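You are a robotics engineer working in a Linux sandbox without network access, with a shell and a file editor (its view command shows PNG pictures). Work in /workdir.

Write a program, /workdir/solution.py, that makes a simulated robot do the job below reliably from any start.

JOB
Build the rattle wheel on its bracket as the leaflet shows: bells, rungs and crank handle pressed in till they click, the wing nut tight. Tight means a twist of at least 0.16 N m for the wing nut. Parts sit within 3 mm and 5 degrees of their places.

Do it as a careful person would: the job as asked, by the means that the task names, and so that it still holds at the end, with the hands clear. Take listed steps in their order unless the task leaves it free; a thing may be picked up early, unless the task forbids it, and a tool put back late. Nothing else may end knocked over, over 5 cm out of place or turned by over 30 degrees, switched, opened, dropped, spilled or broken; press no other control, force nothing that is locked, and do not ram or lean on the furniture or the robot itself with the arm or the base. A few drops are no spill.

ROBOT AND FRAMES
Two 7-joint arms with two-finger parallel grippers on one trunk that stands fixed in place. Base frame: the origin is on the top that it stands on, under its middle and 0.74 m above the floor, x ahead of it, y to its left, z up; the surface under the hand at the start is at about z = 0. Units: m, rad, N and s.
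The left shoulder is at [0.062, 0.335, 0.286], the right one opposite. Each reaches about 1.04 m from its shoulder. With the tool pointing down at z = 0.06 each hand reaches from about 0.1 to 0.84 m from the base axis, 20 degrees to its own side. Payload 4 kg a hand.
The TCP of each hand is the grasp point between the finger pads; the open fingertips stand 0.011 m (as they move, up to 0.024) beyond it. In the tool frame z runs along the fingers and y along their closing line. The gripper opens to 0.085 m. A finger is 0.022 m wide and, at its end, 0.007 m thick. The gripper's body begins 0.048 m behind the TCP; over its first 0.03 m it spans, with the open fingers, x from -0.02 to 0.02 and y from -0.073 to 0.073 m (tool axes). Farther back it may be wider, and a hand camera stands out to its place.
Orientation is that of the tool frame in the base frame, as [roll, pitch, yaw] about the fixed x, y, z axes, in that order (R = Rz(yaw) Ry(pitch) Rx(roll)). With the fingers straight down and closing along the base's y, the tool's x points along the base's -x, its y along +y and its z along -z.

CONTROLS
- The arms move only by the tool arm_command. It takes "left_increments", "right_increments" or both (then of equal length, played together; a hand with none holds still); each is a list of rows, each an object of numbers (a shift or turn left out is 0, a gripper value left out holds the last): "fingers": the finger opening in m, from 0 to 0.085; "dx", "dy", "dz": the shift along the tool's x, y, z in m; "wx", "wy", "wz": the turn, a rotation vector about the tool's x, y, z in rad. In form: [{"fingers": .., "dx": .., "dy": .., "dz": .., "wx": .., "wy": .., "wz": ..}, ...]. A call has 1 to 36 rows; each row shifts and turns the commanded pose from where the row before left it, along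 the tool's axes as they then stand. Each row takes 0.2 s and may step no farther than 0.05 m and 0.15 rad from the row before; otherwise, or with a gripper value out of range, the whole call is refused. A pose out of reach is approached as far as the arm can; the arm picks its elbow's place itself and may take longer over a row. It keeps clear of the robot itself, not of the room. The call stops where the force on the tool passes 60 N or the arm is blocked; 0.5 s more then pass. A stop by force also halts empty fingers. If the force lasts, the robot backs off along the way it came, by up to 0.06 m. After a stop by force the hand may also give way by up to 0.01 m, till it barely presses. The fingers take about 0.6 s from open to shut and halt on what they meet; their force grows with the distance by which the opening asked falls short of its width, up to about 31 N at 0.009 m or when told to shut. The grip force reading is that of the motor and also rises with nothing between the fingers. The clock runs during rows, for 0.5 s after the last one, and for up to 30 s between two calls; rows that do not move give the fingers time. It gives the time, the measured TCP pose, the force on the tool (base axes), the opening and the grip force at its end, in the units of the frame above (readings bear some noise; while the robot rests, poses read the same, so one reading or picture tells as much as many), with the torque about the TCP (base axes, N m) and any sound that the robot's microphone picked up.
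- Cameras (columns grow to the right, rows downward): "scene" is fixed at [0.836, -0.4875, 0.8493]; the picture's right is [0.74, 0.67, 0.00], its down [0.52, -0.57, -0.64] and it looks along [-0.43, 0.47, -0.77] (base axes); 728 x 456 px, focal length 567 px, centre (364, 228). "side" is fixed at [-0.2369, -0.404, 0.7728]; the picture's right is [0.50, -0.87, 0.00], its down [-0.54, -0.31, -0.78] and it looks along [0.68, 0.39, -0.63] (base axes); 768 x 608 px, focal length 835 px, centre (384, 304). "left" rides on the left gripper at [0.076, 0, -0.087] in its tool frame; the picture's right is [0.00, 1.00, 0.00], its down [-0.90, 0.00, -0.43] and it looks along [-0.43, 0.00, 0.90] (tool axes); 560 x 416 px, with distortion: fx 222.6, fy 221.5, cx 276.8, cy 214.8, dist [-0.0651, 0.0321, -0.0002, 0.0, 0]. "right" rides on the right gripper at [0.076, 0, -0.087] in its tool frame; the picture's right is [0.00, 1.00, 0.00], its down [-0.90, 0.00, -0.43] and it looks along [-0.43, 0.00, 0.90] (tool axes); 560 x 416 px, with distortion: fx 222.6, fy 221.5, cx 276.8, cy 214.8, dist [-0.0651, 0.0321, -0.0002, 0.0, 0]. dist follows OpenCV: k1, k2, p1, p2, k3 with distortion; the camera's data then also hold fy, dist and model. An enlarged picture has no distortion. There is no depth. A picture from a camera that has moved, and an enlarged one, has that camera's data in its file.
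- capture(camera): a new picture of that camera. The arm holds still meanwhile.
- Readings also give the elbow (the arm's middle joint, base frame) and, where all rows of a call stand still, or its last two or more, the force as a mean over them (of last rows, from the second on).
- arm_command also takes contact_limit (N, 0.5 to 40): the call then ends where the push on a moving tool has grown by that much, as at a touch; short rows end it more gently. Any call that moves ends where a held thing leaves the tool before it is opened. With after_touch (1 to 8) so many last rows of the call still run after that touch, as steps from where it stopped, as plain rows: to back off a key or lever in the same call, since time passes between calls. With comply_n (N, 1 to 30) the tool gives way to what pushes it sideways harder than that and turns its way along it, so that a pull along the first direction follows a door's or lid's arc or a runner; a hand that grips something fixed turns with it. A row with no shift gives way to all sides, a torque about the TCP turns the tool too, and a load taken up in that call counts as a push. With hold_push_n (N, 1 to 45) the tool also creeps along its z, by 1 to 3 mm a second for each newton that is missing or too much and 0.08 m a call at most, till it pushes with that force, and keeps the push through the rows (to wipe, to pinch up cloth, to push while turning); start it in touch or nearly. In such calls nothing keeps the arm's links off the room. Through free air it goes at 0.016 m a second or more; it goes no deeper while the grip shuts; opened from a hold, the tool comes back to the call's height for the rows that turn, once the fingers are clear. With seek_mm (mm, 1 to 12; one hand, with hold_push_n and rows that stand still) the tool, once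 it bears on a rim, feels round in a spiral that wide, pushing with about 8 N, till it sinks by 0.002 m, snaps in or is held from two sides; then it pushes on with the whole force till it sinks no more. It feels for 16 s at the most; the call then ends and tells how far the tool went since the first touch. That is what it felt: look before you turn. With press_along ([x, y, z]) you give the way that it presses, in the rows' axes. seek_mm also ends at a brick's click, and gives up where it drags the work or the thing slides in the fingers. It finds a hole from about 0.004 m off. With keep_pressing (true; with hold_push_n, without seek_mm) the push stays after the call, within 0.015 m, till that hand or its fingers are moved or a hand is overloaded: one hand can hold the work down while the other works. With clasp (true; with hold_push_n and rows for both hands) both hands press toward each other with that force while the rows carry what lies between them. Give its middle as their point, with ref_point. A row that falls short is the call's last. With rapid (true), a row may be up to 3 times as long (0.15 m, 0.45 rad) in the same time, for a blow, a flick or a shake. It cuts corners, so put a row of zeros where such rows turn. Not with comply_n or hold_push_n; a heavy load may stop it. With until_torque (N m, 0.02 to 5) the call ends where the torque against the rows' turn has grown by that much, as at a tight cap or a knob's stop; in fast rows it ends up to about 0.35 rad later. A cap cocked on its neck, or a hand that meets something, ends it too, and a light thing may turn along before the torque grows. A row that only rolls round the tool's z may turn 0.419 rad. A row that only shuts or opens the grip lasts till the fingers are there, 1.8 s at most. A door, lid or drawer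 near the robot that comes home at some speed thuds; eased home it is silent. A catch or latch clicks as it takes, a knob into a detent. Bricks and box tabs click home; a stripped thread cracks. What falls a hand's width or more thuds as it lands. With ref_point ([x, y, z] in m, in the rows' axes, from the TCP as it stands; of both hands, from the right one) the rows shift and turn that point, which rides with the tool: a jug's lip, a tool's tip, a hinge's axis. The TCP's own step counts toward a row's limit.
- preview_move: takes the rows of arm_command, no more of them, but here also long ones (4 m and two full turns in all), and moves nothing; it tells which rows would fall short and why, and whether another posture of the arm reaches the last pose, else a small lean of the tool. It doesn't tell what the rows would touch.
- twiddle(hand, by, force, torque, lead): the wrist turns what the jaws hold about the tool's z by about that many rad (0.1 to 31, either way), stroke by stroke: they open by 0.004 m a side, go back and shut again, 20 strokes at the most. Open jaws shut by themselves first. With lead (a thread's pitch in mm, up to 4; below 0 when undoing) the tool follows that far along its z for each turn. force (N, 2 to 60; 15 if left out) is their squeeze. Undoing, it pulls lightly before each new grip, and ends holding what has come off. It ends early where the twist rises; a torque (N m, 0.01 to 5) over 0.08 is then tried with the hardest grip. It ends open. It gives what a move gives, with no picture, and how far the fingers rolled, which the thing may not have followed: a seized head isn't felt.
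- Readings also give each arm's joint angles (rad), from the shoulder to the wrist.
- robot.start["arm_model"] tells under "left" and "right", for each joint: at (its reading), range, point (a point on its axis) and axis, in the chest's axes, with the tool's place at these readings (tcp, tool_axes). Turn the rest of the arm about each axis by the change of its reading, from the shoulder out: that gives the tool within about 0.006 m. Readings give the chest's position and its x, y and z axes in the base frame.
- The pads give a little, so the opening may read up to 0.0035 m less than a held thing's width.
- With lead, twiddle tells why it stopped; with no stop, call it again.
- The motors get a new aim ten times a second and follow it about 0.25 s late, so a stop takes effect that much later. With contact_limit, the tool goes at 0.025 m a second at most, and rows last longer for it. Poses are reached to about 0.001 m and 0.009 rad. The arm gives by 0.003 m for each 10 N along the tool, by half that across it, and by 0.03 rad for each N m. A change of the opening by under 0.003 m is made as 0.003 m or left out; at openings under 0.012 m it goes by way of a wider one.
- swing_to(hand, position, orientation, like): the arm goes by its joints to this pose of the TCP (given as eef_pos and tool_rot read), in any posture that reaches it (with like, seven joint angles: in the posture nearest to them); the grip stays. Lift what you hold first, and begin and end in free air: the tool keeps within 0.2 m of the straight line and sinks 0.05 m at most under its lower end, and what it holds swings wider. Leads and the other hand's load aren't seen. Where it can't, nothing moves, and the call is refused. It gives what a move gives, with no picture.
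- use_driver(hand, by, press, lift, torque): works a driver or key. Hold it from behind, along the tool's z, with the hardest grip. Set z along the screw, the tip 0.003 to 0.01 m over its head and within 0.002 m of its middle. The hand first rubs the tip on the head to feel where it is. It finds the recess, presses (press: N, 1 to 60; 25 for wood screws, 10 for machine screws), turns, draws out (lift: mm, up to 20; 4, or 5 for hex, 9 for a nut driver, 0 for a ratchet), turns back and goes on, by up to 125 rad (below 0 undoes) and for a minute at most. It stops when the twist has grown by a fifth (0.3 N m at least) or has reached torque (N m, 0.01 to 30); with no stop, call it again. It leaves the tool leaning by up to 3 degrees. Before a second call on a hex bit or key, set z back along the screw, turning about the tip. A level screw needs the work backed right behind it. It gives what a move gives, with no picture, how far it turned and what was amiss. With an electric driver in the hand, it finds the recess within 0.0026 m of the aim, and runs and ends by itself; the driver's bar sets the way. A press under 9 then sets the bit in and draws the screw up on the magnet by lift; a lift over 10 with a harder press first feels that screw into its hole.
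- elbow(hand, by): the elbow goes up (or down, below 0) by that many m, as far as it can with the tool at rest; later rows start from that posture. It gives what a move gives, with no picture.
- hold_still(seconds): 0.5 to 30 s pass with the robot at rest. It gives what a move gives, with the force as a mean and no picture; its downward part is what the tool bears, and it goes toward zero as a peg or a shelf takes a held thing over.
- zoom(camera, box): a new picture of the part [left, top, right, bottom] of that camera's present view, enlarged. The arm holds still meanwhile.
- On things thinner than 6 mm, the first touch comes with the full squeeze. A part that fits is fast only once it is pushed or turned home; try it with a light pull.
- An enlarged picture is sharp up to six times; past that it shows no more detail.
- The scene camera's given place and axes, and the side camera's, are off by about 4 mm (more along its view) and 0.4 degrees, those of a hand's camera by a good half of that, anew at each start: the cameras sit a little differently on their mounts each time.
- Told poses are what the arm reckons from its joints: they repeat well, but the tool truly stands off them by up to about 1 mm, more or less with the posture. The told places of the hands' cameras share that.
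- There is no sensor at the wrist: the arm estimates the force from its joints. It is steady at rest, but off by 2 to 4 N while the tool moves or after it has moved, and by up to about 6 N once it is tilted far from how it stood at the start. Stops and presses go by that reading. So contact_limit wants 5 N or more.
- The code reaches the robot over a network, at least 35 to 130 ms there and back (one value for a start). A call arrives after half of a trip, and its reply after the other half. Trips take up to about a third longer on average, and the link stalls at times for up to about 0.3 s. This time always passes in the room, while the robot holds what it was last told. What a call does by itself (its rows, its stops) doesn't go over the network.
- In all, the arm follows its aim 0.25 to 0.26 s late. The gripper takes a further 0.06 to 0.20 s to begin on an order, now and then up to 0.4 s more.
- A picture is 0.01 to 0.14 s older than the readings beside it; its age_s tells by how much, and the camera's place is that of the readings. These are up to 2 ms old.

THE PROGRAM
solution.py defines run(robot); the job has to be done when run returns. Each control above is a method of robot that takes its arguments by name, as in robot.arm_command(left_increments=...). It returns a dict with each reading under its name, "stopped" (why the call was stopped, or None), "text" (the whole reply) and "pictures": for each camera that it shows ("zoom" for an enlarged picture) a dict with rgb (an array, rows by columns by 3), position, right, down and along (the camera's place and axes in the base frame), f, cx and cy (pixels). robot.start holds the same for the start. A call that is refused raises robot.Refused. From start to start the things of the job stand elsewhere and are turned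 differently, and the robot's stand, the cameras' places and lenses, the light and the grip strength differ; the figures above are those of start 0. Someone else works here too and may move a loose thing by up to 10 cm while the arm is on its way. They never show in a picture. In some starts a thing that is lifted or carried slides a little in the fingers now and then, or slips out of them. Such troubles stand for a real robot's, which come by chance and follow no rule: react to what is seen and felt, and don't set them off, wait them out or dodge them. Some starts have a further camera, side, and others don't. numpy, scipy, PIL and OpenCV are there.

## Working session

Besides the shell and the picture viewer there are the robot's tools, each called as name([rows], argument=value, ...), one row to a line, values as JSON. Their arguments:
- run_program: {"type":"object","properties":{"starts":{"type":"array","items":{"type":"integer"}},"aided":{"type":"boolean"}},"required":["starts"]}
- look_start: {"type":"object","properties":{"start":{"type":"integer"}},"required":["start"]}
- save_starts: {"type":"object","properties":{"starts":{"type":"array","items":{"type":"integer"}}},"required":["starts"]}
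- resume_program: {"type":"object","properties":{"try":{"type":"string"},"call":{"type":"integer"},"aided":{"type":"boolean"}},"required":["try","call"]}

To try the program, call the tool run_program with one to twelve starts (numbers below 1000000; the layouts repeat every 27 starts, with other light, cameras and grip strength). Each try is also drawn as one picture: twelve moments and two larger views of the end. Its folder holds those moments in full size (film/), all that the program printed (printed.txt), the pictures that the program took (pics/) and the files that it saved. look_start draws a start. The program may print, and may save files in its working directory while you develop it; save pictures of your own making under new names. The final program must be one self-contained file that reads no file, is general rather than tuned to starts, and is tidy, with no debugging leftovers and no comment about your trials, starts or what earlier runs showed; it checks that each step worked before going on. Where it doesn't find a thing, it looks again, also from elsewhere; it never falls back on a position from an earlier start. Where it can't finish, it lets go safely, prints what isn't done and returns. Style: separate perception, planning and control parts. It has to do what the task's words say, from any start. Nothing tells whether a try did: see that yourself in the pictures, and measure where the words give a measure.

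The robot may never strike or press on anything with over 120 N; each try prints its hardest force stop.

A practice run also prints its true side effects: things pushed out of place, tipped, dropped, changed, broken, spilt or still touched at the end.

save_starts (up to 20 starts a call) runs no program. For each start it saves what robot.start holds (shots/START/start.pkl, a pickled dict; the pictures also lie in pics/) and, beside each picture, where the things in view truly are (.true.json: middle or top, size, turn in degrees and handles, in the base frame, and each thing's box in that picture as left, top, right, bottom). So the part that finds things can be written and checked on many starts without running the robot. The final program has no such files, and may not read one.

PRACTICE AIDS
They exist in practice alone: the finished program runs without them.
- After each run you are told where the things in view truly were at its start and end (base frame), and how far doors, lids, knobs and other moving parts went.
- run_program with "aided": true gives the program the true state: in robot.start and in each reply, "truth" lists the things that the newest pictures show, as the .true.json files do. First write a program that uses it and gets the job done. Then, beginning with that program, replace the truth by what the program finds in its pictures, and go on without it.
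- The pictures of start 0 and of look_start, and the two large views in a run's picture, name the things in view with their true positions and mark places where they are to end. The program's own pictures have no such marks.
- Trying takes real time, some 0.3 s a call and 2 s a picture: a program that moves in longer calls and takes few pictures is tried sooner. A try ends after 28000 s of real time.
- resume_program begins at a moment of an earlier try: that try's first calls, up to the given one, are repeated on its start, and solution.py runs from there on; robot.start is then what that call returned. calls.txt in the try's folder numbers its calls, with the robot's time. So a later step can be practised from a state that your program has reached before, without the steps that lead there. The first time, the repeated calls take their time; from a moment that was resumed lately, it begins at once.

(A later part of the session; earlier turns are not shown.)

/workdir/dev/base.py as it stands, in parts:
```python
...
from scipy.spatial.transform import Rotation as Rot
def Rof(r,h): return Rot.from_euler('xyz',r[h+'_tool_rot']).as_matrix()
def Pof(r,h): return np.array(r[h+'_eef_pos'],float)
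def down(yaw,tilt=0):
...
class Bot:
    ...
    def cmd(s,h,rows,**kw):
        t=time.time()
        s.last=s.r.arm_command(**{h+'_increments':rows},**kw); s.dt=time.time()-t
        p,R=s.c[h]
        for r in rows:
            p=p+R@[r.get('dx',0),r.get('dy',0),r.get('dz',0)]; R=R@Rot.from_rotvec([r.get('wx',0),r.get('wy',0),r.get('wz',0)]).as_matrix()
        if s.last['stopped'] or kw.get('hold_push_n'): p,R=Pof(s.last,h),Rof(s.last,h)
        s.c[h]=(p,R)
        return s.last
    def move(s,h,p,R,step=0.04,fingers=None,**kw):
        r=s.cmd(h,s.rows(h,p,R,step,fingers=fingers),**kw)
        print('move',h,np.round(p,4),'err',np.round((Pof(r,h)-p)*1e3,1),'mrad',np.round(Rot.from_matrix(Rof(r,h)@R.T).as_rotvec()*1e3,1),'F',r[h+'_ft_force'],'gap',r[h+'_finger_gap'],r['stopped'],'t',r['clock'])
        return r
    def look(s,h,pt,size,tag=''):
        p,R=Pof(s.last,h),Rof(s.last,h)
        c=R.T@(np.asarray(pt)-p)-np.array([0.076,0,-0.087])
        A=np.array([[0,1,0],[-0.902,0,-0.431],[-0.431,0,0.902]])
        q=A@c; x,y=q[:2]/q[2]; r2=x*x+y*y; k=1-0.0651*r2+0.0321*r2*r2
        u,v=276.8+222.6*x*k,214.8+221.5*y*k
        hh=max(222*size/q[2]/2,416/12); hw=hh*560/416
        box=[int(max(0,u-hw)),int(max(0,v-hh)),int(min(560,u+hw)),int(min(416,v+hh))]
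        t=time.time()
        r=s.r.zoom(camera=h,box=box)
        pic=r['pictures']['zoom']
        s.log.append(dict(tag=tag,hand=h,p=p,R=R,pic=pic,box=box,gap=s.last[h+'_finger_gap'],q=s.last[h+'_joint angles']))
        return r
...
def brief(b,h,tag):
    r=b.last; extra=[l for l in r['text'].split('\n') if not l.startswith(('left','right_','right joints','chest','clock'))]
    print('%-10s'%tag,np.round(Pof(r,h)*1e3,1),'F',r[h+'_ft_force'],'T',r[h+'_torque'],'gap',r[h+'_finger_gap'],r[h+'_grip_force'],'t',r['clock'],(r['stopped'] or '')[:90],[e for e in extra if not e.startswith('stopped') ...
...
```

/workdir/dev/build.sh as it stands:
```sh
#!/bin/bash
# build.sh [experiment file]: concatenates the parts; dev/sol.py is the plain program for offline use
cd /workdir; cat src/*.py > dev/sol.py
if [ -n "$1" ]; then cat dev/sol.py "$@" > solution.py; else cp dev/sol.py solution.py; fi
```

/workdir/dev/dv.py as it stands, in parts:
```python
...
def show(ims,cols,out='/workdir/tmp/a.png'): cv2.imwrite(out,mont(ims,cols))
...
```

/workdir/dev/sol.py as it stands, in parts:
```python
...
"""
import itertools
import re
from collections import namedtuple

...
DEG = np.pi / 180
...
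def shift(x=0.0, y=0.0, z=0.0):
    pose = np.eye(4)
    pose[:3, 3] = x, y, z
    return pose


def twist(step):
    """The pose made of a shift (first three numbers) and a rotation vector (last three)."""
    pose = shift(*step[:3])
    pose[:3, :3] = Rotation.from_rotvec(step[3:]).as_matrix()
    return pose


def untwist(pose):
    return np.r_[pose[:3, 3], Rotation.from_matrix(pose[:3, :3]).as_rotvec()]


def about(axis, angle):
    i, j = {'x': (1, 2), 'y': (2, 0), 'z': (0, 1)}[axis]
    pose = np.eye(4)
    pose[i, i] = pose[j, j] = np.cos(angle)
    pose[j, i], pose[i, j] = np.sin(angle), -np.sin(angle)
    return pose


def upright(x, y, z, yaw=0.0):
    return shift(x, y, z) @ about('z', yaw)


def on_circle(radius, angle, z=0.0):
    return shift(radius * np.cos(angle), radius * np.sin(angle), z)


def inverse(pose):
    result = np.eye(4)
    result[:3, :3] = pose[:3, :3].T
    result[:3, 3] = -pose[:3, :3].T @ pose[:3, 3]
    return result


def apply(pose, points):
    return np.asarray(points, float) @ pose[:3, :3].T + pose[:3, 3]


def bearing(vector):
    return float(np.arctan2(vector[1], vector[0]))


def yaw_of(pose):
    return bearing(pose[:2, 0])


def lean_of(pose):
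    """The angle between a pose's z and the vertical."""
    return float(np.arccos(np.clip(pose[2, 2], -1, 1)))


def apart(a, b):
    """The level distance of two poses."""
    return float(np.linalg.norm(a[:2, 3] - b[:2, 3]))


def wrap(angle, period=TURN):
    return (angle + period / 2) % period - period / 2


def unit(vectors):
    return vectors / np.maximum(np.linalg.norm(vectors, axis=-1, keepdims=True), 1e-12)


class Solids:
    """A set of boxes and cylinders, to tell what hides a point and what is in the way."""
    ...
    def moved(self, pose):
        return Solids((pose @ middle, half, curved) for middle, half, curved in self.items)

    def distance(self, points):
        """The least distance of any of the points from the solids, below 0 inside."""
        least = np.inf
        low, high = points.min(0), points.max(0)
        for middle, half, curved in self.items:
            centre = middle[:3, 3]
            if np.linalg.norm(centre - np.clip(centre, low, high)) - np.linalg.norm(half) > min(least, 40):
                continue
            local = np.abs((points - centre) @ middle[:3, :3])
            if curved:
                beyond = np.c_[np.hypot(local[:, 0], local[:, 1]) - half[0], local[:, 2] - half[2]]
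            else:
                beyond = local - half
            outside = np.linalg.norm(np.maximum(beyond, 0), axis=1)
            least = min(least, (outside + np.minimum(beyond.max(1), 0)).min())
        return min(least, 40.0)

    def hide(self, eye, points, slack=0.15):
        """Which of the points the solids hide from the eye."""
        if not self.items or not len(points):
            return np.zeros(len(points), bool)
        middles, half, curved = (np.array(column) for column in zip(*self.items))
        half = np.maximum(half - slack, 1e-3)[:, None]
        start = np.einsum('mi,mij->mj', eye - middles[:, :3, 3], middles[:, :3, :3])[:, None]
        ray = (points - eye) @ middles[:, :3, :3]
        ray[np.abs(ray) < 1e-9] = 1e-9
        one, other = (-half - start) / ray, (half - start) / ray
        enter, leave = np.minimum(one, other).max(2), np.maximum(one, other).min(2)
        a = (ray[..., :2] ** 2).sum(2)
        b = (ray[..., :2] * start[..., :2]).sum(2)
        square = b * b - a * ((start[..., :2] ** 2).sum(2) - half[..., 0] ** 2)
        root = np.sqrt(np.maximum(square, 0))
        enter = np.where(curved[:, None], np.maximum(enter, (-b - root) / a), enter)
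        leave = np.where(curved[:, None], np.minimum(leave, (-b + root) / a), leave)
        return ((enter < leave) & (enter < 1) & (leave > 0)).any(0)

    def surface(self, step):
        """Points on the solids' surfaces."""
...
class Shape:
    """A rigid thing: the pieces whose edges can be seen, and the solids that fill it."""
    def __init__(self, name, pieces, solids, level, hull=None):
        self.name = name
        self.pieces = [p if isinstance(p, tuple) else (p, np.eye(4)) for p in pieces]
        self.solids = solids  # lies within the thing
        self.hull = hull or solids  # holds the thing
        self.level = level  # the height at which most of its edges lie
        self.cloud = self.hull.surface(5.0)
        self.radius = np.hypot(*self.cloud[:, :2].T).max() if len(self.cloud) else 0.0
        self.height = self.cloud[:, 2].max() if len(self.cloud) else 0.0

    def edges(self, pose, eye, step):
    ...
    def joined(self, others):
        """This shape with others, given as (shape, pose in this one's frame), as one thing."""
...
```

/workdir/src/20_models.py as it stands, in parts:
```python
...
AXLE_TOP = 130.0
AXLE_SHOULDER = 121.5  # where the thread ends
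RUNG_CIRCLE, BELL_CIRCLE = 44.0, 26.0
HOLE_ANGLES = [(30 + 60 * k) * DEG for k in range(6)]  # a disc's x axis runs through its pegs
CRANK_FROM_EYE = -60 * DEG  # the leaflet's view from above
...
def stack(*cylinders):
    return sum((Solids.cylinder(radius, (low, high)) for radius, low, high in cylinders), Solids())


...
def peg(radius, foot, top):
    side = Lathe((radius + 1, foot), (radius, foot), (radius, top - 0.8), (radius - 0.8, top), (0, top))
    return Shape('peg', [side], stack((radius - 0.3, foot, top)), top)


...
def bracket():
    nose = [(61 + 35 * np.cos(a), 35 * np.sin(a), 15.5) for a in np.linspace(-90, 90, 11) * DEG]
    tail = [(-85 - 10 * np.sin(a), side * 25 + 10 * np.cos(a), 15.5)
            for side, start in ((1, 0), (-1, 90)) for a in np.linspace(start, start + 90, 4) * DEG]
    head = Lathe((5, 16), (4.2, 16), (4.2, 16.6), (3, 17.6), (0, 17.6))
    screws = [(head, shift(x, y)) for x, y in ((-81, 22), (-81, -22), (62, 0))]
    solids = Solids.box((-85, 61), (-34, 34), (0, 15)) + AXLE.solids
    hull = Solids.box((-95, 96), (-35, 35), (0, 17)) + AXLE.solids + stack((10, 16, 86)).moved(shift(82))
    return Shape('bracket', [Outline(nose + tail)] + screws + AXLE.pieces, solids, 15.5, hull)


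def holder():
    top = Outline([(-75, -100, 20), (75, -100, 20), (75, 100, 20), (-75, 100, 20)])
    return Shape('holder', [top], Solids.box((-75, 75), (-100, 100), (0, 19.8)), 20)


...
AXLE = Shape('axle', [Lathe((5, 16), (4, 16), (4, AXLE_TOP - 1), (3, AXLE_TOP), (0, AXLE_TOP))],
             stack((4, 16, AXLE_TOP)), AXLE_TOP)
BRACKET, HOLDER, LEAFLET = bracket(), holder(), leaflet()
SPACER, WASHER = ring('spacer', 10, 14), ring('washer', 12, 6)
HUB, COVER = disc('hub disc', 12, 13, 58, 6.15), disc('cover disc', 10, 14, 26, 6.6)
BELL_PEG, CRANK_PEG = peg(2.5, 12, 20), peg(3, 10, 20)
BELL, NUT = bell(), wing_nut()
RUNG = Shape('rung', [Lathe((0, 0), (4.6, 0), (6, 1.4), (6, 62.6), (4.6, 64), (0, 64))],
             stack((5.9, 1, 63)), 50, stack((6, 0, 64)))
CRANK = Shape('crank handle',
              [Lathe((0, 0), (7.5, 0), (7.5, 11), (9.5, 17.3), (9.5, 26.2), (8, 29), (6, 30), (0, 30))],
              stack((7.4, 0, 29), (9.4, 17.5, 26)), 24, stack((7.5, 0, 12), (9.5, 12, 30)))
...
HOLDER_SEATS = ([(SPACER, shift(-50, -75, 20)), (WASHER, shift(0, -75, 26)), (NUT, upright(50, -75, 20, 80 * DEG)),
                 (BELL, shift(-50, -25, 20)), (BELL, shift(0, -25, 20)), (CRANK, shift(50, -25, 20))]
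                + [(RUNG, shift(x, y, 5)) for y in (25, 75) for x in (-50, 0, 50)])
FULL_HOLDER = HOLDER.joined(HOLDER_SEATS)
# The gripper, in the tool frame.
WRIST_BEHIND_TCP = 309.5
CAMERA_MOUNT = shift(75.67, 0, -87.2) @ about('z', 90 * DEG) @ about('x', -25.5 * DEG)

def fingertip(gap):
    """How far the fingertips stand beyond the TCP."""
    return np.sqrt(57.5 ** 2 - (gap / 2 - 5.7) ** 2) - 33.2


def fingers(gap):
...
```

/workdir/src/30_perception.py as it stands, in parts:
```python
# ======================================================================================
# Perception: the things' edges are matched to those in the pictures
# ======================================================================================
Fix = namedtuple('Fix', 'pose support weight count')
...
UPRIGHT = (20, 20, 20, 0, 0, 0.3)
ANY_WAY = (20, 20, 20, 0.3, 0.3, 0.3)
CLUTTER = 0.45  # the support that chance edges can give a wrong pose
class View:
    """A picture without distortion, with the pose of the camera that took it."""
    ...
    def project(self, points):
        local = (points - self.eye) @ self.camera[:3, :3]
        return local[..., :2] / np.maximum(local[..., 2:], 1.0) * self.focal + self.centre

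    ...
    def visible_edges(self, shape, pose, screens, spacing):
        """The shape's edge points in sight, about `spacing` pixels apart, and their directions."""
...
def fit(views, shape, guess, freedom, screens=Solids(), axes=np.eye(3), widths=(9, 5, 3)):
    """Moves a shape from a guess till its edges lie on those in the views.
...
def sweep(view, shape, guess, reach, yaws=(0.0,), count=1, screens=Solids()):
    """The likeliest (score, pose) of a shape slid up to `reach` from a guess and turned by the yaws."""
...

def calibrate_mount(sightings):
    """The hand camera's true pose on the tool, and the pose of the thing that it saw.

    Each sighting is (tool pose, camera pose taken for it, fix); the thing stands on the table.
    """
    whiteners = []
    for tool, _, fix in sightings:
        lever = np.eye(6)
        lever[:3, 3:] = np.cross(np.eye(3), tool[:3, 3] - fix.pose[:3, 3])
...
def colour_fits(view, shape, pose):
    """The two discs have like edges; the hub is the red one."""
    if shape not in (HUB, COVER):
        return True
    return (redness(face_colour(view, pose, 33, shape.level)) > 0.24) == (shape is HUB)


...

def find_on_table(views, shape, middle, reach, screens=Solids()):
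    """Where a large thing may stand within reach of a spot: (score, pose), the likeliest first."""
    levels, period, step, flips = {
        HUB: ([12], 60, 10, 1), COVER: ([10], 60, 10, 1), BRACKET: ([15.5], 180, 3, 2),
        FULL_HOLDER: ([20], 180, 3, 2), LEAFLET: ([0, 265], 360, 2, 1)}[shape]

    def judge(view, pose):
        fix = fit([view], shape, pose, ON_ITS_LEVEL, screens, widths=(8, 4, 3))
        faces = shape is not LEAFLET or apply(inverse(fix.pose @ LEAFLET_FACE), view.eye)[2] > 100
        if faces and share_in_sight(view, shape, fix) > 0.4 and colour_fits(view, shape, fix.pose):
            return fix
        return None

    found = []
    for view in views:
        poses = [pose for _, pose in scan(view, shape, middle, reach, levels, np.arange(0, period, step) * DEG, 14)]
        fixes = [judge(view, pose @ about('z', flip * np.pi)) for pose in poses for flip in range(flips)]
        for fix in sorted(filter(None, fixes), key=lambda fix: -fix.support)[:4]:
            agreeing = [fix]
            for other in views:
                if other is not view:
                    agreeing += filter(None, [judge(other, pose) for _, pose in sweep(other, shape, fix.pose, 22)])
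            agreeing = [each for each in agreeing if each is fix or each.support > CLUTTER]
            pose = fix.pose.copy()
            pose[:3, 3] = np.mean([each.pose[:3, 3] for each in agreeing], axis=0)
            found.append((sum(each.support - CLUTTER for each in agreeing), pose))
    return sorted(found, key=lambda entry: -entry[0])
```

```bash
cd /workdir; python3 - <<'E'
s=open('src/10_geometry.py').read()
a=s.index('    def distance(self'); b=s.index('    def hide(')
s=s[:a]+'''    def distances(self, points, far=30.0):
        """For each solid, how near the points come to it: below 0 inside, `far` at the most."""
        result = np.full(len(self.items), far)
        for index, (middle, half, curved) in enumerate(self.items):
            offsets = points - middle[:3, 3]
            offsets = offsets[np.einsum('ij,ij->i', offsets, offsets) < (np.linalg.norm(half) + far) ** 2]
            if not len(offsets):
                continue
            local = np.abs(offsets @ middle[:3, :3])
            if curved:
                beyond = np.c_[np.hypot(local[:, 0], local[:, 1]) - half[0], local[:, 2] - half[2]]
            else:
                beyond = local - half
            outside = np.linalg.norm(np.maximum(beyond, 0), axis=1)
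            result[index] = min(far, (outside + np.minimum(beyond.max(1), 0)).min())
        return result

'''+s[b:]
s=s.replace('''        self.cloud = self.hull.surface(5.0)
        self.radius = np.hypot(*self.cloud[:, :2].T).max() if len(self.cloud) else 0.0
        self.height = self.cloud[:, 2].max() if len(self.cloud) else 0.0
''','''        self.cloud = self.hull.surface(5.0)
        self.radius, self.height = np.hypot(*self.cloud[:, :2].T).max(), self.cloud[:, 2].max()
''')
s=s.replace('import itertools\nimport re\n','import functools\n')
open('src/10_geometry.py','w').write(s)
s=open('src/20_models.py').read()
s=s.replace('''    return Shape('holder', [top], Solids.box((-75, 75), (-100, 100), (0, 19.8)), 20)
''','''    board = Solids.box((-75, 75), (-100, 100), (0, 19.8))
    pins = [stack((3, 20, 32)).moved(shift(x, y)) for x in (-50, 0, 50) for y in (-75, -25)]
    return Shape('holder', [top], board, 20, sum(pins, board))
''')
s=s.replace('''    solids = Solids.box((-85, 61), (-34, 34), (0, 15)) + AXLE.solids
    hull = Solids.box((-95, 96), (-35, 35), (0, 17)) + AXLE.solids + stack((10, 16, 86)).moved(shift(82))
''','''    solids = Solids.box((-85, 61), (-34, 34), (0, 15)) + AXLE.solids
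    hull = Solids.box((-95, 96), (-35, 35), (0, 17)) + stack((10, 16, 86)).moved(shift(82))
''')
s=s.replace('''BELL_PEG, CRANK_PEG = peg(2.5, 12, 20), peg(3, 10, 20)
''','''PEGS = {HUB: (peg(2.5, 12, 20), [shift(BELL_CIRCLE), shift(-BELL_CIRCLE)]),
        COVER: (peg(3, 10, 20), [shift(RUNG_CIRCLE)])}
''')
a=s.index('HAND = ')
s=s[:a]+'''@functools.lru_cache(maxsize=None)
def hand_cloud(gap):
    """Points on the gripper, its camera and the wrist."""
    body = Solids.box((-20, 20), (-40, 40), (-80, -48)) + Solids.box((35, 102), (-28, 28), (-140, -72))
    return np.vstack([fingers(gap).surface(6), body.surface(7), stack((41, -140, -78)).surface(12),
                      stack((47, -355, -140)).surface(22)])


'''
s=s.replace('''WRIST_BEHIND_TCP = 309.5
''','''WRIST_BEHIND_TCP, UPPER_ARM, FOREARM = 309.5, 420.8, 314.3
''')
open('src/20_models.py','w').write(s)
E
cat >> src/30_perception.py <<'E'
def locate(view, shape, guess, reach, yaws, freedom, screens):
    """The best fix of a shape near a guess."""
    best = Fix(guess, 0.0, np.zeros((6, 6)), 0)
    for _, pose in sweep(view, shape, guess, reach, yaws, 3, screens):
        sight = apply(pose, (0, 0, shape.level)) - view.eye
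        for rise in (0, 3, -3) if freedom[2] > 2 else (0,):
            fix = fit([view], shape, shift(*sight * rise / sight[2]) @ pose, freedom, screens)
            best = max(best, fix, key=lambda each: each.support)
            if best.support > 0.8:
                return best
    return best


def turn_to_pegs(view, shape, pose, screens):
    """A disc's pose turned by whole holes till its pegs lie where they show; None if they do not show."""
    peg_shape, places = PEGS[shape]
    screens = screens + shape.solids.moved(pose)
    scores = []
    for turn in range(6 // len(places)):
        fixes = [fit([view], peg_shape, pose @ about('z', turn * 60 * DEG) @ place, (0.3, 0.3, 0, 0, 0, 0), screens,
                     widths=(3,)) for place in places]
        scores.append(max(fix.support for fix in fixes))
    second, first = np.sort(scores)[-2:]
    return pose @ about('z', np.argmax(scores) * 60 * DEG) if first > max(0.4, second + 0.15) else None


class Thing:
    """Something whose place is known; it moves with its carrier, if it has one."""

    def __init__(self, shape, pose, carrier=None):
        self.shape, self.mounted = shape, False
        self.put(pose, carrier)

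    def put(self, pose, carrier=None):
        self.carrier, self.local = carrier, inverse(carrier.pose) @ pose if carrier else pose

    @property
    def pose(self):
        return self.carrier.pose @ self.local if self.carrier else self.local

    def rides_on(self, other):
        return self is other or isinstance(self.carrier, Thing) and self.carrier.rides_on(other)


class World:
    """What is known of the things on the table."""

    def __init__(self):
        self.things = []

    def add(self, shape, pose, carrier=None):
        self.things.append(Thing(shape, pose, carrier))
        return self.things[-1]

    def all(self, shape):
        return [thing for thing in self.things if thing.shape is shape]

    def one(self, shape):
        return self.all(shape)[0]

    def apart_from(self, subject):
        return [thing for thing in self.things if subject is None or not thing.rides_on(subject)]

    def screens(self, subject=None):
        """What may hide the subject."""
        return sum((thing.shape.solids.moved(thing.pose) for thing in self.apart_from(subject)), Solids())

    def obstacles(self, subject=None):
        return sum((thing.shape.hull.moved(thing.pose) for thing in self.apart_from(subject)), Solids())

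    def assembly(self, subject):
        """One shape for a thing and all that it carries."""
        riders = [thing for thing in self.things if thing is not subject and thing.rides_on(subject)]
        return subject.shape.joined([(thing.shape, inverse(subject.pose) @ thing.pose) for thing in riders])


E
cat > src/50_planning.py <<'E'
# ======================================================================================
# Planning: how to hold each part, and the ways between
# ======================================================================================

Grip = namedtuple('Grip', 'width floor')  # floor: how far over the part's underside the fingers end
GRIPS = {SPACER: Grip(20, 4), HUB: Grip(26, 36), BELL: Grip(20, 11), RUNG: Grip(12, 44),
         COVER: Grip(28, 12.5), WASHER: Grip(24, 1.3), NUT: Grip(17.6, 2.5), CRANK: Grip(19, 14)}
ROOM_TO_CLOSE = 12  # the jaws come open by this much more than the part's width
LOOK_BACK = 45  # a part is looked at from this far before its grasp
LONGEST_REACH, SHORTEST_REACH = 722, 262
WIDEST_ROLL = 150 * DEG
HEADINGS = np.arange(0, 360, 15) * DEG
TILTS = np.array([0, 10, -10, 20, 30, 40, 50, 60]) * DEG
FIXTURES = (Solids.box((-300, 1500), (-1300, 1300), (-50, 0)) + stack((60, 0, 130), (35, 130, 900))
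            + stack((50, 0, 350)).moved(shift(62, 335)) + stack((50, 0, 350)).moved(shift(62, -335)))

Transfer = namedtuple('Transfer', 'cost arm grasp goal')  # grasp: the tool's pose in the part's frame


def pointing(heading, tilt=0.0):
    """The tool turned fingers down, its camera toward the heading, its fingers swung that way by the tilt."""
    return about('z', heading) @ about('y', -tilt) @ about('x', np.pi)


def heading_of(tool):
    return bearing(tool[:2, 1]) + np.pi / 2


def grasp_on(grip, heading, tilt):
    """The tool's pose in a part's frame. A tilted hand takes the part near the low corner of its pads."""
    aside = np.clip(tilt / (15 * DEG), -1, 1) * 5
    rise = (11 - abs(aside)) * abs(np.sin(tilt))
    return shift(z=grip.floor + rise) @ pointing(heading, tilt) @ shift(aside, 0, -fingertip(grip.width))


def wrist_of(tool):
    return apply(tool, (0, 0, -WRIST_BEHIND_TCP))


def roll_of(arm, tool):
    """How far the last joint stands from its middle, where the camera faces away from the shoulder."""
    return wrap(heading_of(tool) - bearing(wrist_of(tool) - arm.shoulder))


def forearm_cloud(arm, tool):
    """Points under and beside the forearm, with the elbow up."""
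    wrist = wrist_of(tool)
    length = np.clip(np.linalg.norm(wrist - arm.shoulder), 110, UPPER_ARM + FOREARM)
    ahead = unit(wrist - arm.shoulder)
    side = unit(np.cross((0, 0, 1), ahead))
    along = (length ** 2 + UPPER_ARM ** 2 - FOREARM ** 2) / (2 * length)
    elbow = arm.shoulder + along * ahead + np.sqrt(max(UPPER_ARM ** 2 - along ** 2, 0)) * np.cross(ahead, side)
    line = np.linspace(wrist, elbow, 12)
    return np.vstack([line - (0, 0, 50), line + 42 * side - (0, 0, 30), line - 42 * side - (0, 0, 30)])


def strain(arm, tool):
    """The cost of a pose to the arm; infinite out of reach."""
    reach, roll = np.linalg.norm(wrist_of(tool) - arm.shoulder), abs(roll_of(arm, tool))
    if not SHORTEST_REACH < reach < LONGEST_REACH or roll > WIDEST_ROLL:
        return np.inf
    return (max(0, reach - 685) / 30) ** 2 + max(0, 310 - reach) / 30 + 0.5 * (roll / WIDEST_ROLL) ** 4


def crowding(arm, tool, gap, obstacles):
    """The cost of the hand's nearness to things; infinite where it would touch."""
    cloud = np.vstack([apply(tool, hand_cloud(round(gap))), forearm_cloud(arm, tool)])
    distances = (obstacles + FIXTURES).distances(cloud)
    return np.inf if distances.min() < 0.8 else float((2 * np.maximum(0, 1 - distances / 12) ** 3
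                                                       + 0.1 * (1 - distances / 30)).sum())


def pose_cost(arm, tools, gap, obstacles, passed=()):
    """The cost of standing at each of the tool poses, and of reaching the passed ones."""
    cost = max(strain(arm, tool) for tool in list(tools) + list(passed))
    if np.isfinite(cost):
        cost += max(crowding(arm, tool, gap, obstacles) for tool in tools)
    return cost


def tilt_cost(tilt):
    return abs(tilt) / (14 * DEG) + 0.2 * (tilt < 0)


def plan_transfer(world, arms, part, goals, free_yaw, entry):
    """The cheapest way to take a part to one of the goal poses, coming down on it from the height `entry`.

    The first arm is preferred. With free_yaw the part may end turned any way about the vertical.
    """
    grip, obstacles = GRIPS[part.shape], world.obstacles(part)
    gap = grip.width + ROOM_TO_CLOSE
    headings = np.array([0, np.pi]) if part.shape is NUT else HEADINGS
    lift = shift(z=70 if part.shape.radius < 30 else 30)
    best = None
    for arm_index, arm in enumerate(arms):
        for tilt in TILTS:
            base = tilt_cost(tilt) + 6 * arm_index
            if best and base > best.cost:
                continue

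            @functools.lru_cache(maxsize=None)
            def place_cost(goal_index, heading):
                goal = goals[goal_index]
                tool = goal @ grasp_on(grip, heading * DEG, tilt)
                return pose_cost(arm, [tool], gap, obstacles, [shift(z=entry - goal[2, 3]) @ tool])

            for heading in headings:
                grasp = grasp_on(grip, heading, tilt)
                tool = part.pose @ grasp
                cost = base + pose_cost(arm, [tool, tool @ shift(z=-LOOK_BACK / 2), tool @ shift(z=-LOOK_BACK)],
                                        gap, obstacles, [lift @ tool])
                if not np.isfinite(cost) or best and cost > best.cost:
                    continue
                for index in range(len(goals)):
                    for spin in HEADINGS if free_yaw else (0.0,):
                        goal = goals[index] @ about('z', spin)
                        rolls = [roll_of(arm, pose) for pose in (arm.pose, tool, goal @ grasp)]
                        total = (cost + place_cost(index, round((heading + spin) / DEG) % 360)
                                 + 0.08 * np.abs(np.diff(rolls)).sum())
                        if np.isfinite(total) and (best is None or total < best.cost):
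                            best = Transfer(total, arm, grasp, goal)
    return best


def plan_stance(world, arm, pose, grip, gap, subject=None, back=0.0, rolls=None):
    """The cheapest tool pose for a grip on something upright at a pose, drawn back along the tool."""
    obstacles, outward = world.obstacles(subject), bearing(pose[:3, 3] - arm.shoulder)
    best, best_cost = None, np.inf
    for tilt in TILTS:
        if tilt_cost(tilt) > best_cost:
            continue
        for heading in outward + (HEADINGS if rolls is None else np.array(rolls)):
            tool = shift(*pose[:3, 3]) @ grasp_on(grip, heading, tilt) @ shift(z=-back)
            cost = tilt_cost(tilt) + pose_cost(arm, [tool], gap, obstacles, [shift(z=25) @ tool])
            cost += 0.15 * abs(roll_of(arm, tool) - roll_of(arm, arm.pose))
            if cost < best_cost:
                best, best_cost = tool, cost
    return best


def plan_stroke(world, arm, disc_thing, grip, angle):
    """A grasp on the boss of a disc on the axle, and how much of the angle the hand can turn it by."""
    centre, wheel = shift(*disc_thing.pose[:3, 3]), world.one(HUB)
    gap, step = grip.width + ROOM_TO_CLOSE, np.sign(angle) * HEADINGS[1]
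    riders = sum((thing.shape.hull.moved(thing.pose) for thing in world.things
                  if thing.rides_on(wheel) and thing is not disc_thing), Solids())
    fixed = world.obstacles(wheel)
    best = (np.inf, None, 0.0)
    for tilt in TILTS[:5]:
        tools = [centre @ grasp_on(grip, heading, tilt) for heading in np.arange(len(HEADINGS)) * step]
        costs = [pose_cost(arm, [tool], gap, fixed, [shift(z=30) @ tool]) for tool in tools]
        for start, tool in enumerate(tools):
            count = 0
            while count * abs(step) < abs(angle) and np.isfinite(costs[(start + count + 1) % len(tools)]):
                count += 1
            if not count or not np.isfinite(costs[start]):
                continue
            turned = min(count * abs(step), abs(angle))
            cost = (tilt_cost(tilt) + max(costs[(start + k) % len(tools)] for k in range(count + 1))
                    + crowding(arm, tool, gap, riders) + 3 * (np.ceil(abs(angle) / turned - 1e-6) - 1))
            if cost < best[0]:
                best = cost, tool, np.sign(angle) * turned
    return best[1:]


class HeightMap:
    """How high things stand at and near each spot of the table."""
    CELL, CORNER, MARGIN = 3.0, np.array([-300.0, -1200.0]), 12.0

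    def __init__(self, things):
        self.heights = np.zeros((600, 800), np.float32)
        for thing in things:
            points = apply(thing.pose, thing.shape.cloud)
            np.maximum.at(self.heights, self.cells(points), points[:, 2])
        size = 2 * int(self.MARGIN / self.CELL) + 1
        self.heights = cv2.dilate(self.heights, cv2.getStructuringElement(cv2.MORPH_ELLIPSE, (size, size)))

    def cells(self, points):
        index = np.round((points[:, :2] - self.CORNER) / self.CELL).astype(int)
        return tuple(np.clip(index, 0, np.array(self.heights.shape) - 1).T)

    def lift_needed(self, points):
        return max(0.0, float((self.heights[self.cells(points)] + self.MARGIN - points[:, 2]).max()))


def between(start, goal, turn, share):
    """A pose part way from one to the other, the heading turning by the given angle in all."""
    lean = untwist(inverse(about('z', turn) @ start) @ goal)[3:]
    pose = about('z', turn * share) @ start @ twist(np.r_[0, 0, 0, lean * share])
    pose[:3, 3] = start[:3, 3] + (goal[:3, 3] - start[:3, 3]) * share
    return pose


def plan_way(world, arm, goal, gap, held):
    """Tool poses from where the arm is to over the goal, lifted just enough to pass over everything."""
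    start = arm.aim
    turn = roll_of(arm, goal) - roll_of(arm, start) + wrap(
        bearing(wrist_of(goal) - arm.shoulder) - bearing(wrist_of(start) - arm.shoulder))
    lean = np.linalg.norm(untwist(inverse(about('z', turn) @ start) @ goal)[3:])
    count = int(max(np.linalg.norm(goal[:3, 3] - start[:3, 3]) / 12, (abs(turn) + lean) / 0.07)) + 1
    shares = np.linspace(0, 1, count + 1)
    poses = [between(start, goal, turn, share) for share in shares]
    cloud = np.vstack([hand_cloud(round(gap)), hand_cloud(round(arm.gap))]
                      + ([apply(held.local, held.shape.cloud)] if held else []))
    heights = HeightMap(world.apart_from(held))
    lifts = np.array([heights.lift_needed(np.vstack([apply(pose, cloud), forearm_cloud(arm, pose)])) for pose in poses])
    taut = lifts.copy()
    for i in range(count):
        for j in range(i + 2, count + 1):
            taut[i:j + 1] = np.maximum(taut[i:j + 1], np.linspace(lifts[i], lifts[j], j - i + 1))
    return [shift(z=lift) @ pose for lift, pose in zip(taut, poses)]


E
cat > src/60_control.py <<'E'
# ======================================================================================
# Control: one arm with its gripper and camera
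# ======================================================================================

class Setback(Exception):
    """A step did not work; it can be tried again."""


class Slipped(Setback):
    """The held part left the fingers."""


class Impasse(Exception):
    """The job cannot go on."""


def zoom_box(pixel, half_height, size):
    """A box of the picture's own proportions about a pixel, moved to lie inside it."""
    size = np.array(size, float)
    half = np.clip(half_height / size[1], 1 / 12, 1 / 2) * size
    middle = np.clip(pixel, half, size - half)
    return [int(round(value)) for value in np.r_[middle - half, middle + half]]


class Arm:
    """Moves one arm by poses. `aim` follows the pose that the arm was last told; `pose` is the measured one."""

    def __init__(self, robot, side):
        self.robot, self.side = robot, side
        start = robot.start
        model = start['arm_model'][side]
        self.shoulder = (np.array(start['chest position']) + model['point'][1] @ np.array(start['chest axes'])) * 1000
        self.lens = {key: start['pictures'][side][key] for key in ('f', 'cx', 'cy')}
        self.picture_size = start['pictures'][side]['rgb'].shape[1::-1]
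        self.mount, self.calibrated = CAMERA_MOUNT, False
        self.sounds, self.held, self.aim_is_sure = [], None, True
        self.read(start)
        self.aim = self.pose

    def read(self, reply):
        self.pose = shift(*np.array(reply[self.side + '_eef_pos']) * 1000)
        self.pose[:3, :3] = Rotation.from_euler('xyz', reply[self.side + '_tool_rot']).as_matrix()
        self.gap = reply[self.side + '_finger_gap'] * 1000
        self.force = np.array(reply[self.side + '_ft_force'], float)
        self.torque = np.array(reply[self.side + '_torque'], float)
        self.stopped = reply['stopped']
        self.sounds += [line for line in reply['text'].splitlines() if line.startswith('heard')]

    def heard(self, *words):
        return any(word in sound for sound in self.sounds for word in words)

    def run(self, poses, gap=None, **options):
        """Plays one row for each pose. Returns whether a touch or a twist ended it early."""
        poses = list(poses)
        while poses:
            batch, poses = poses[:36], poses[36:]
            rows = []
            for before, after in zip([self.aim] + batch, batch):
                step = untwist(inverse(before) @ after) * [1e-3, 1e-3, 1e-3, 1, 1, 1]
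                rows.append({key: float(value) for key, value in zip(('dx', 'dy', 'dz', 'wx', 'wy', 'wz'), step)
                             if abs(value) > 1e-7} or {'dz': 0.0})
            if gap is not None:
                rows[0]['fingers'] = min(gap, 85) / 1000
            self.read(self.robot.arm_command(**{self.side + '_increments': rows}, **options))
            self.aim = batch[-1]
            if self.stopped or 'hold_push_n' in options:
                self.aim, self.aim_is_sure = self.pose, False
            if self.held and gap is None and ('left the tool' in (self.stopped or '')
                                              or self.gap < GRIPS[self.held.shape].width / 3):
                raise Slipped(f'the {self.held.shape.name} slipped out of the fingers')
            if self.stopped:
                if options:
                    return True
                raise Setback(f'the {self.side} arm was stopped: {self.stopped}')
        return False

    def line(self, goal, step, start=None):
        """Poses on the straight way to a goal."""
        start = self.aim if start is None else start
        turn = untwist(inverse(start) @ goal)[3:]
        count = int(max(np.linalg.norm(goal[:3, 3] - start[:3, 3]) / step, np.linalg.norm(turn) / 0.1)) + 1
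        return [between(start, goal, 0.0, k / count) for k in range(1, count + 1)]

    def glide(self, poses, gap=None):
        """Runs through free air, and learns from where the arm comes to rest what it is truly told."""
        self.run(list(poses) + [poses[-1]], gap)
        miss = untwist(inverse(self.aim) @ self.pose)
        self.aim = self.aim @ twist(miss * (0.4 if self.aim_is_sure else 1.0))
        self.aim_is_sure = True

    def settle(self, goal):
        """Goes to a nearby pose, and corrects till it stands there."""
        for _ in range(3):
            self.glide(self.line(goal, 15))
            miss = untwist(inverse(goal) @ self.pose)
            if np.linalg.norm(miss[:3] + np.cross(miss[3:], (0, 0, 40))) < 0.45:
                break

    def follow(self, way, goal, gap=None):
        """Rises to a way, follows it and comes down on the goal."""
        stride, poses = (30 if self.held else 42), []
        if way[0][2, 3] - self.aim[2, 3] > 1:
            first = shift(z=min(16, way[0][2, 3] - self.aim[2, 3])) @ self.aim
            poses += self.line(first, 8) + self.line(way[0], 22, first) + [way[0]]
        last = poses[-1] if poses else self.aim
        for pose, following in zip(way[1:], way[2:] + [None]):
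            step = None if following is None else untwist(inverse(last) @ following)
            if step is None or np.linalg.norm(step[:3]) > stride or np.linalg.norm(step[3:]) > 0.148:
                step = untwist(inverse(last) @ pose)
                fits = np.linalg.norm(step[:3]) <= stride and np.linalg.norm(step[3:]) <= 0.148
                poses += [pose] if fits else self.line(pose, stride, last)
                last = pose
        if way[-1][2, 3] - goal[2, 3] > 1:
            poses += [way[-1]] + self.line(goal, 20, way[-1])
        self.glide(poses, gap)

    def nudge(self, *offsets, step=8, **options):
        """Shifts the tool by one offset after the other, along the base's axes."""
        poses = [self.aim]
        for offset in offsets:
            poses += self.line(shift(*offset) @ poses[-1], step, poses[-1])
        return self.run(poses[1:], **options)

    def push_down(self, force, rows=4):
        down = self.aim[:3, :3].T @ (0, 0, -1.0)
        self.run([self.aim] * rows, hold_push_n=force, press_along=[float(value) for value in down])

    def set_gap(self, gap):
        self.run([self.aim], gap)

    def look(self, point, size):
        """A picture of about `size` mm around a point."""
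        camera = self.pose @ self.mount
        local = apply(inverse(camera), point)
        ray = local[:2] / max(local[2], 1.0)
        pixel = ray * (1 - 0.05 * min(ray @ ray, 1.0)) * self.lens['f'] + (self.lens['cx'], self.lens['cy'])
        box = zoom_box(pixel, self.lens['f'] * size / 2 / max(local[2], 1.0), self.picture_size)
        picture = self.robot.zoom(camera=self.side, box=box)['pictures']['zoom']
        return View(picture, camera, fingers(self.gap).moved(self.pose))


E
cat > src/70_job.py <<'E'
# ======================================================================================
# The job
# ======================================================================================

SEATS = {SPACER: 16.0, HUB: 30.0, COVER: 88.0, WASHER: 114.0, NUT: 120.0}  # heights on the axle
SOCKETS = {BELL: (HUB, 12.0, 8.0), RUNG: (HUB, 4.0, 8.0), CRANK: (COVER, 10.0, 10.0)}  # disc, seat, depth
SURE = 0.55  # the support from which a fix is believed
STANDING = (20, 20, 0.3, 0, 0, 0.3)
UNKNOWN_SPIN = np.arange(-30, 30, 3) * DEG


def hop_pattern(radius):
    """Offsets on two rings, opposite ones after each other."""
    inner = [(radius, 60 * k) for k in (0, 3, 1, 4, 2, 5)]
    outer = [(1.8 * radius, 30 * k) for k in (1, 7, 3, 9, 5, 11, 0, 6, 2, 8, 4, 10)]
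    return [on_circle(r, angle * DEG)[:3, 3] for r, angle in inner + outer]


class Job:
    def __init__(self, robot):
        self.robot, self.world = robot, World()
        self.arms = [Arm(robot, 'right'), Arm(robot, 'left')]
        self.steps = ([('spacer on the axle', self.mount_spacer), ('hub disc on the axle', self.mount_hub)]
                      + [(f'bell {n} pressed in', self.mount_bell) for n in (1, 2)]
                      + [(f'rung {n} pressed in', self.mount_rung) for n in range(1, 7)]
                      + [('cover disc on the rungs', self.mount_cover), ('washer on the axle', self.mount_washer),
                         ('wing nut on the thread', self.mount_nut), ('wing nut tight', self.tighten_nut),
                         ('crank handle pressed in', self.mount_crank)])

    @property
    def arm(self):
        return self.arms[0]

    @property
    def axle(self):
        return self.world.one(AXLE).pose

    # ---- getting about

    def travel(self, goal, gap=None):
        arm = self.arm
        arm.follow(plan_way(self.world, arm, goal, arm.gap if gap is None else gap, arm.held), goal, gap)

    def park(self, arm):
        side = np.sign(arm.shoulder[1])
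        goal = shift(*arm.shoulder[:2] + (270, side * 110), 430) @ pointing(side * -100 * DEG)
        arm.follow(plan_way(self.world, arm, goal, arm.gap, None), goal)

    def take_arm(self, arm):
        """Makes an arm the working one."""
        if arm is not self.arm:
            self.park(self.arm)
            self.arms.reverse()
        if not arm.calibrated:
            self.calibrate()

    def stand_off(self, pose, height, back, rolls=None):
        """Goes to where the camera has a good view of the spot at a height over a pose."""
        tool = plan_stance(self.world, self.arm, pose, Grip(self.arm.gap, height), self.arm.gap, None, back, rolls)
        if tool is None:
            raise Setback('no place in reach to look from')
        self.travel(tool)

    # ---- finding things

    def fixed_views(self, pictures):
        return [View(pictures[name]) for name in ('scene', 'side') if name in pictures]

    def survey(self):
        """Finds the large things in the fixed cameras' pictures, and picks the arm that is nearer to them."""
        world, views = self.world, self.fixed_views(self.robot.start['pictures'])
        middle, reach = (520, 0), 850
        for shape in (FULL_HOLDER, BRACKET, HUB, COVER, LEAFLET):
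            found = find_on_table(views, shape, middle, reach, world.screens())
            if not found:
                raise Impasse(f'the {shape.name} was not found')
            pose = found[0][1]
            if shape is FULL_HOLDER:
                holder_thing = world.add(HOLDER, pose)
                for part, seat in HOLDER_SEATS:
                    world.add(part, pose @ seat, holder_thing)
                middle, reach = pose[:2, 3], 330
            else:
                world.add(shape, pose)
            if shape is BRACKET:
                world.add(AXLE, pose)
                middle, reach = pose[:2, 3], 450
        self.arms.sort(key=self.awkwardness)
        self.park(self.arms[1])
        self.calibrate()

    def awkwardness(self, arm):
        ranges = [np.linalg.norm(self.world.one(shape).pose[:2, 3] - arm.shoulder[:2])
                  for shape in (AXLE, AXLE, AXLE, HOLDER, HOLDER, HUB, COVER)]
        return sum(max(0, each - 560) + 3 * max(0, 300 - each) for each in ranges)

    def calibrate(self):
        """Learns how the camera sits on the hand from views of the holder, then measures the axle with it."""
        arm, world = self.arm, self.world
        holder_thing, sightings = world.one(HOLDER), []
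        shape, obstacles = world.assembly(holder_thing), world.obstacles()
        sense = np.sign(roll_of(arm, arm.pose)) or 1
        for roll, tilt, back in ((130, 0, 130), (60, -18, 120), (0, 30, 120), (0, 0, 100), (-60, 22, 130),
                                 (-130, 0, 110)):
            middle = apply(holder_thing.pose, (0, 0, 30))
            inward = unit((arm.shoulder - middle) * (1, 1, 0))
            stance = pointing(bearing(-inward) + sense * roll * DEG, tilt * DEG) @ shift(-15, 0, -back)
            tools = [shift(*middle + inward * nearer) @ stance for nearer in (0, 30, 60, 90)]
            tool = next((tool for tool in tools if pose_cost(arm, [tool], 85, obstacles) < 1.5), None)
            if tool is None:
                continue
            self.travel(tool, 85)
            view, screens = arm.look(middle, 260), world.screens(holder_thing)
            fix = locate(view, shape, holder_thing.pose, 25, np.arange(-3, 3.1, 1.5) * DEG, UPRIGHT, screens)
            if fix.support > SURE:
                holder_thing.put(upright(*fix.pose[:2, 3], 0, yaw_of(fix.pose)))
                sightings.append((arm.pose, view.camera, fit([view], shape, fix.pose, ANY_WAY, screens, widths=(5, 3))))
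        if len(sightings) < 3:
            raise Impasse('the holder did not show well enough to calibrate the camera')
        arm.mount, pose, _ = calibrate_mount(sightings)
        arm.calibrated = True
        holder_thing.put(upright(*pose[:3, 3], yaw_of(pose)))
        self.measure_axle()

    def measure_axle(self):
        arm, world = self.arm, self.world
        bracket_thing, axle = world.one(BRACKET), world.one(AXLE)
        level = world.one(HOLDER).pose[2, 3]
        screens = sum((thing.shape.solids.moved(thing.pose) for thing in world.things
                       if thing not in (bracket_thing, axle)), Solids())
        self.stand_off(axle.pose, AXLE_TOP, 45)
        view = arm.look(apply(axle.pose, (0, 0, 50)), 250)
        guesses = [upright(*axle.pose[:2, 3], level, yaw_of(bracket_thing.pose) + flip) for flip in (0, np.pi)]
        fix = max((locate(view, BRACKET, guess, 25, np.arange(-3, 3.1, 1.5) * DEG, STANDING, screens)
                   for guess in guesses), key=lambda each: each.support)
        if fix.support < SURE:
            raise Impasse('the bracket was not where it seemed to be')
        bracket_thing.put(fix.pose)
        axle.put(fix.pose)
        views = []
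        side = np.sign(roll_of(arm, arm.pose)) or 1
        for rolls in (np.array([90, 75, 60, 45, 30]) * DEG * side, np.array([90, 75, 60, 45, 30]) * DEG * -side):
            self.stand_off(axle.pose, AXLE_TOP, 22, rolls)
            views.append(arm.look(apply(axle.pose, (0, 0, AXLE_TOP - 12)), 45))
        fix = fit(views, AXLE, axle.pose, (5, 5, 0.4, 0, 0, 0), screens, widths=(16, 9, 5, 3))
        if fix.support > CLUTTER:
            axle.put(fix.pose)

    def spot(self, part):
        """Looks at a loose part from where the hand is, and says whether it is about where it should be."""
        arm, world, shape = self.arm, self.world, part.shape
        screens = world.screens(part)
        if shape in PEGS:
            view = arm.look(apply(part.pose, (0, 0, 15)), 175)
            fix = locate(view, shape, part.pose, 28, UNKNOWN_SPIN, UPRIGHT, screens)
            pose = fix.support > 0.7 and colour_fits(view, shape, fix.pose) and fix.pose
            pose = None if pose is False else turn_to_pegs(view, shape, pose, screens)
        else:
            view = arm.look(apply(part.pose, (0, 0, shape.height * 0.6)), 30 + 0.6 * shape.height)
            yaws = np.arange(-20, 21, 5) * DEG if shape is NUT else (0.0,)
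            fix = locate(view, shape, part.pose, 5, yaws, (20, 20, 0, 0, 0, 0.3 * (shape is NUT)), screens)
            pose = fix.pose if fix.support > CLUTTER else None
        if pose is not None:
            part.put(pose, part.carrier)
        return pose is not None

    def search_disc(self, part):
        """Looks for a disc that is not where it was, from higher up and through the fixed cameras."""
        for back in (170, 240):
            self.stand_off(part.pose, 20, back)
            views = [self.arm.look(part.pose[:3, 3], 480)]
            views += self.fixed_views(self.robot.capture(camera='scene')['pictures'])
            found = find_on_table(views, part.shape, part.pose[:2, 3], back + 100, self.world.screens(part))
            if found and found[0][0] > 0.2:
                return part.put(found[0][1])
        raise Setback(f'the {part.shape.name} was not found')

    def watch_wheel(self, disc_thing):
        """Measures the wheel by one of its discs, from where the hand is."""
        world, hub = self.world, self.world.one(HUB)
        view = self.arm.look(apply(disc_thing.pose, (0, 0, 15)), 135)
        fix = locate(view, world.assembly(disc_thing), disc_thing.pose, 3, UNKNOWN_SPIN, (2, 2, 2, 0, 0, 0.3),
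                     world.screens(disc_thing))
        if fix.support < SURE:
            raise Setback(f'the {disc_thing.shape.name} does not show in its place')
        hub.put(fix.pose @ inverse(disc_thing.pose) @ hub.pose)

    def look_in_hand(self):
        """The held part's fix in the tool frame."""
        arm, part = self.arm, self.arm.held
        shape = part.shape
        view = arm.look(apply(part.pose, (0, 0, shape.height / 2)), 2.3 * shape.radius + 0.5 * shape.height + 6)
        turns = 0.2 * (shape in PEGS or shape is NUT)
        frame = part.pose[:3, :3] @ about('z', bearing(inverse(part.local)[:2, 1]) - np.pi / 2)[:3, :3]
        fix = fit([view], shape, part.pose, (3, 1, 3, 0, 0.08, turns), axes=frame, widths=(12, 7, 4, 3))
        return fix._replace(pose=inverse(arm.pose) @ fix.pose)

    # ---- taking a part

    def loose(self, shape):
        return [thing for thing in self.world.all(shape) if not thing.mounted]

    def fetch(self, part, goals, free_yaw, entry):
        """Takes a part in the fingers and returns the goal that the grasp was planned for."""
        grip = GRIPS[part.shape]
        for _ in range(4):
            plan = plan_transfer(self.world, self.arms, part, goals, free_yaw, entry)
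            if plan is None:
                raise Impasse(f'no way to reach the {part.shape.name} and its place')
            self.take_arm(plan.arm)
            before = part.pose
            self.travel(before @ plan.grasp @ shift(z=-LOOK_BACK), grip.width + ROOM_TO_CLOSE)
            if not self.spot(part):
                self.search_disc(part)
            elif apart(part.pose, before) < 4 and abs(wrap(yaw_of(part.pose) - yaw_of(before))) < 8 * DEG:
                break
        else:
            raise Setback(f'the {part.shape.name} does not keep still')
        arm, tool = self.arm, part.pose @ plan.grasp
        arm.glide(arm.line(tool @ shift(z=-26), 15))
        if arm.run(arm.line(tool, 5), contact_limit=8):
            raise Setback(f'the fingers met something on the way to the {part.shape.name}')
        arm.set_gap(0)
        if abs(arm.gap - grip.width + 0.5) > 2.5:
            arm.set_gap(grip.width + ROOM_TO_CLOSE)
            raise Setback(f'the fingers did not close on the {part.shape.name}')
        local = inverse(arm.pose) @ part.pose
        local[1, 3] = 0
        part.put(arm.pose @ local, arm)
        arm.held = part
        self.first_sight = self.look_in_hand()
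        return plan.goal

    def check_hold(self):
        """Finds out whether the part has slid in the fingers, and takes that into account."""
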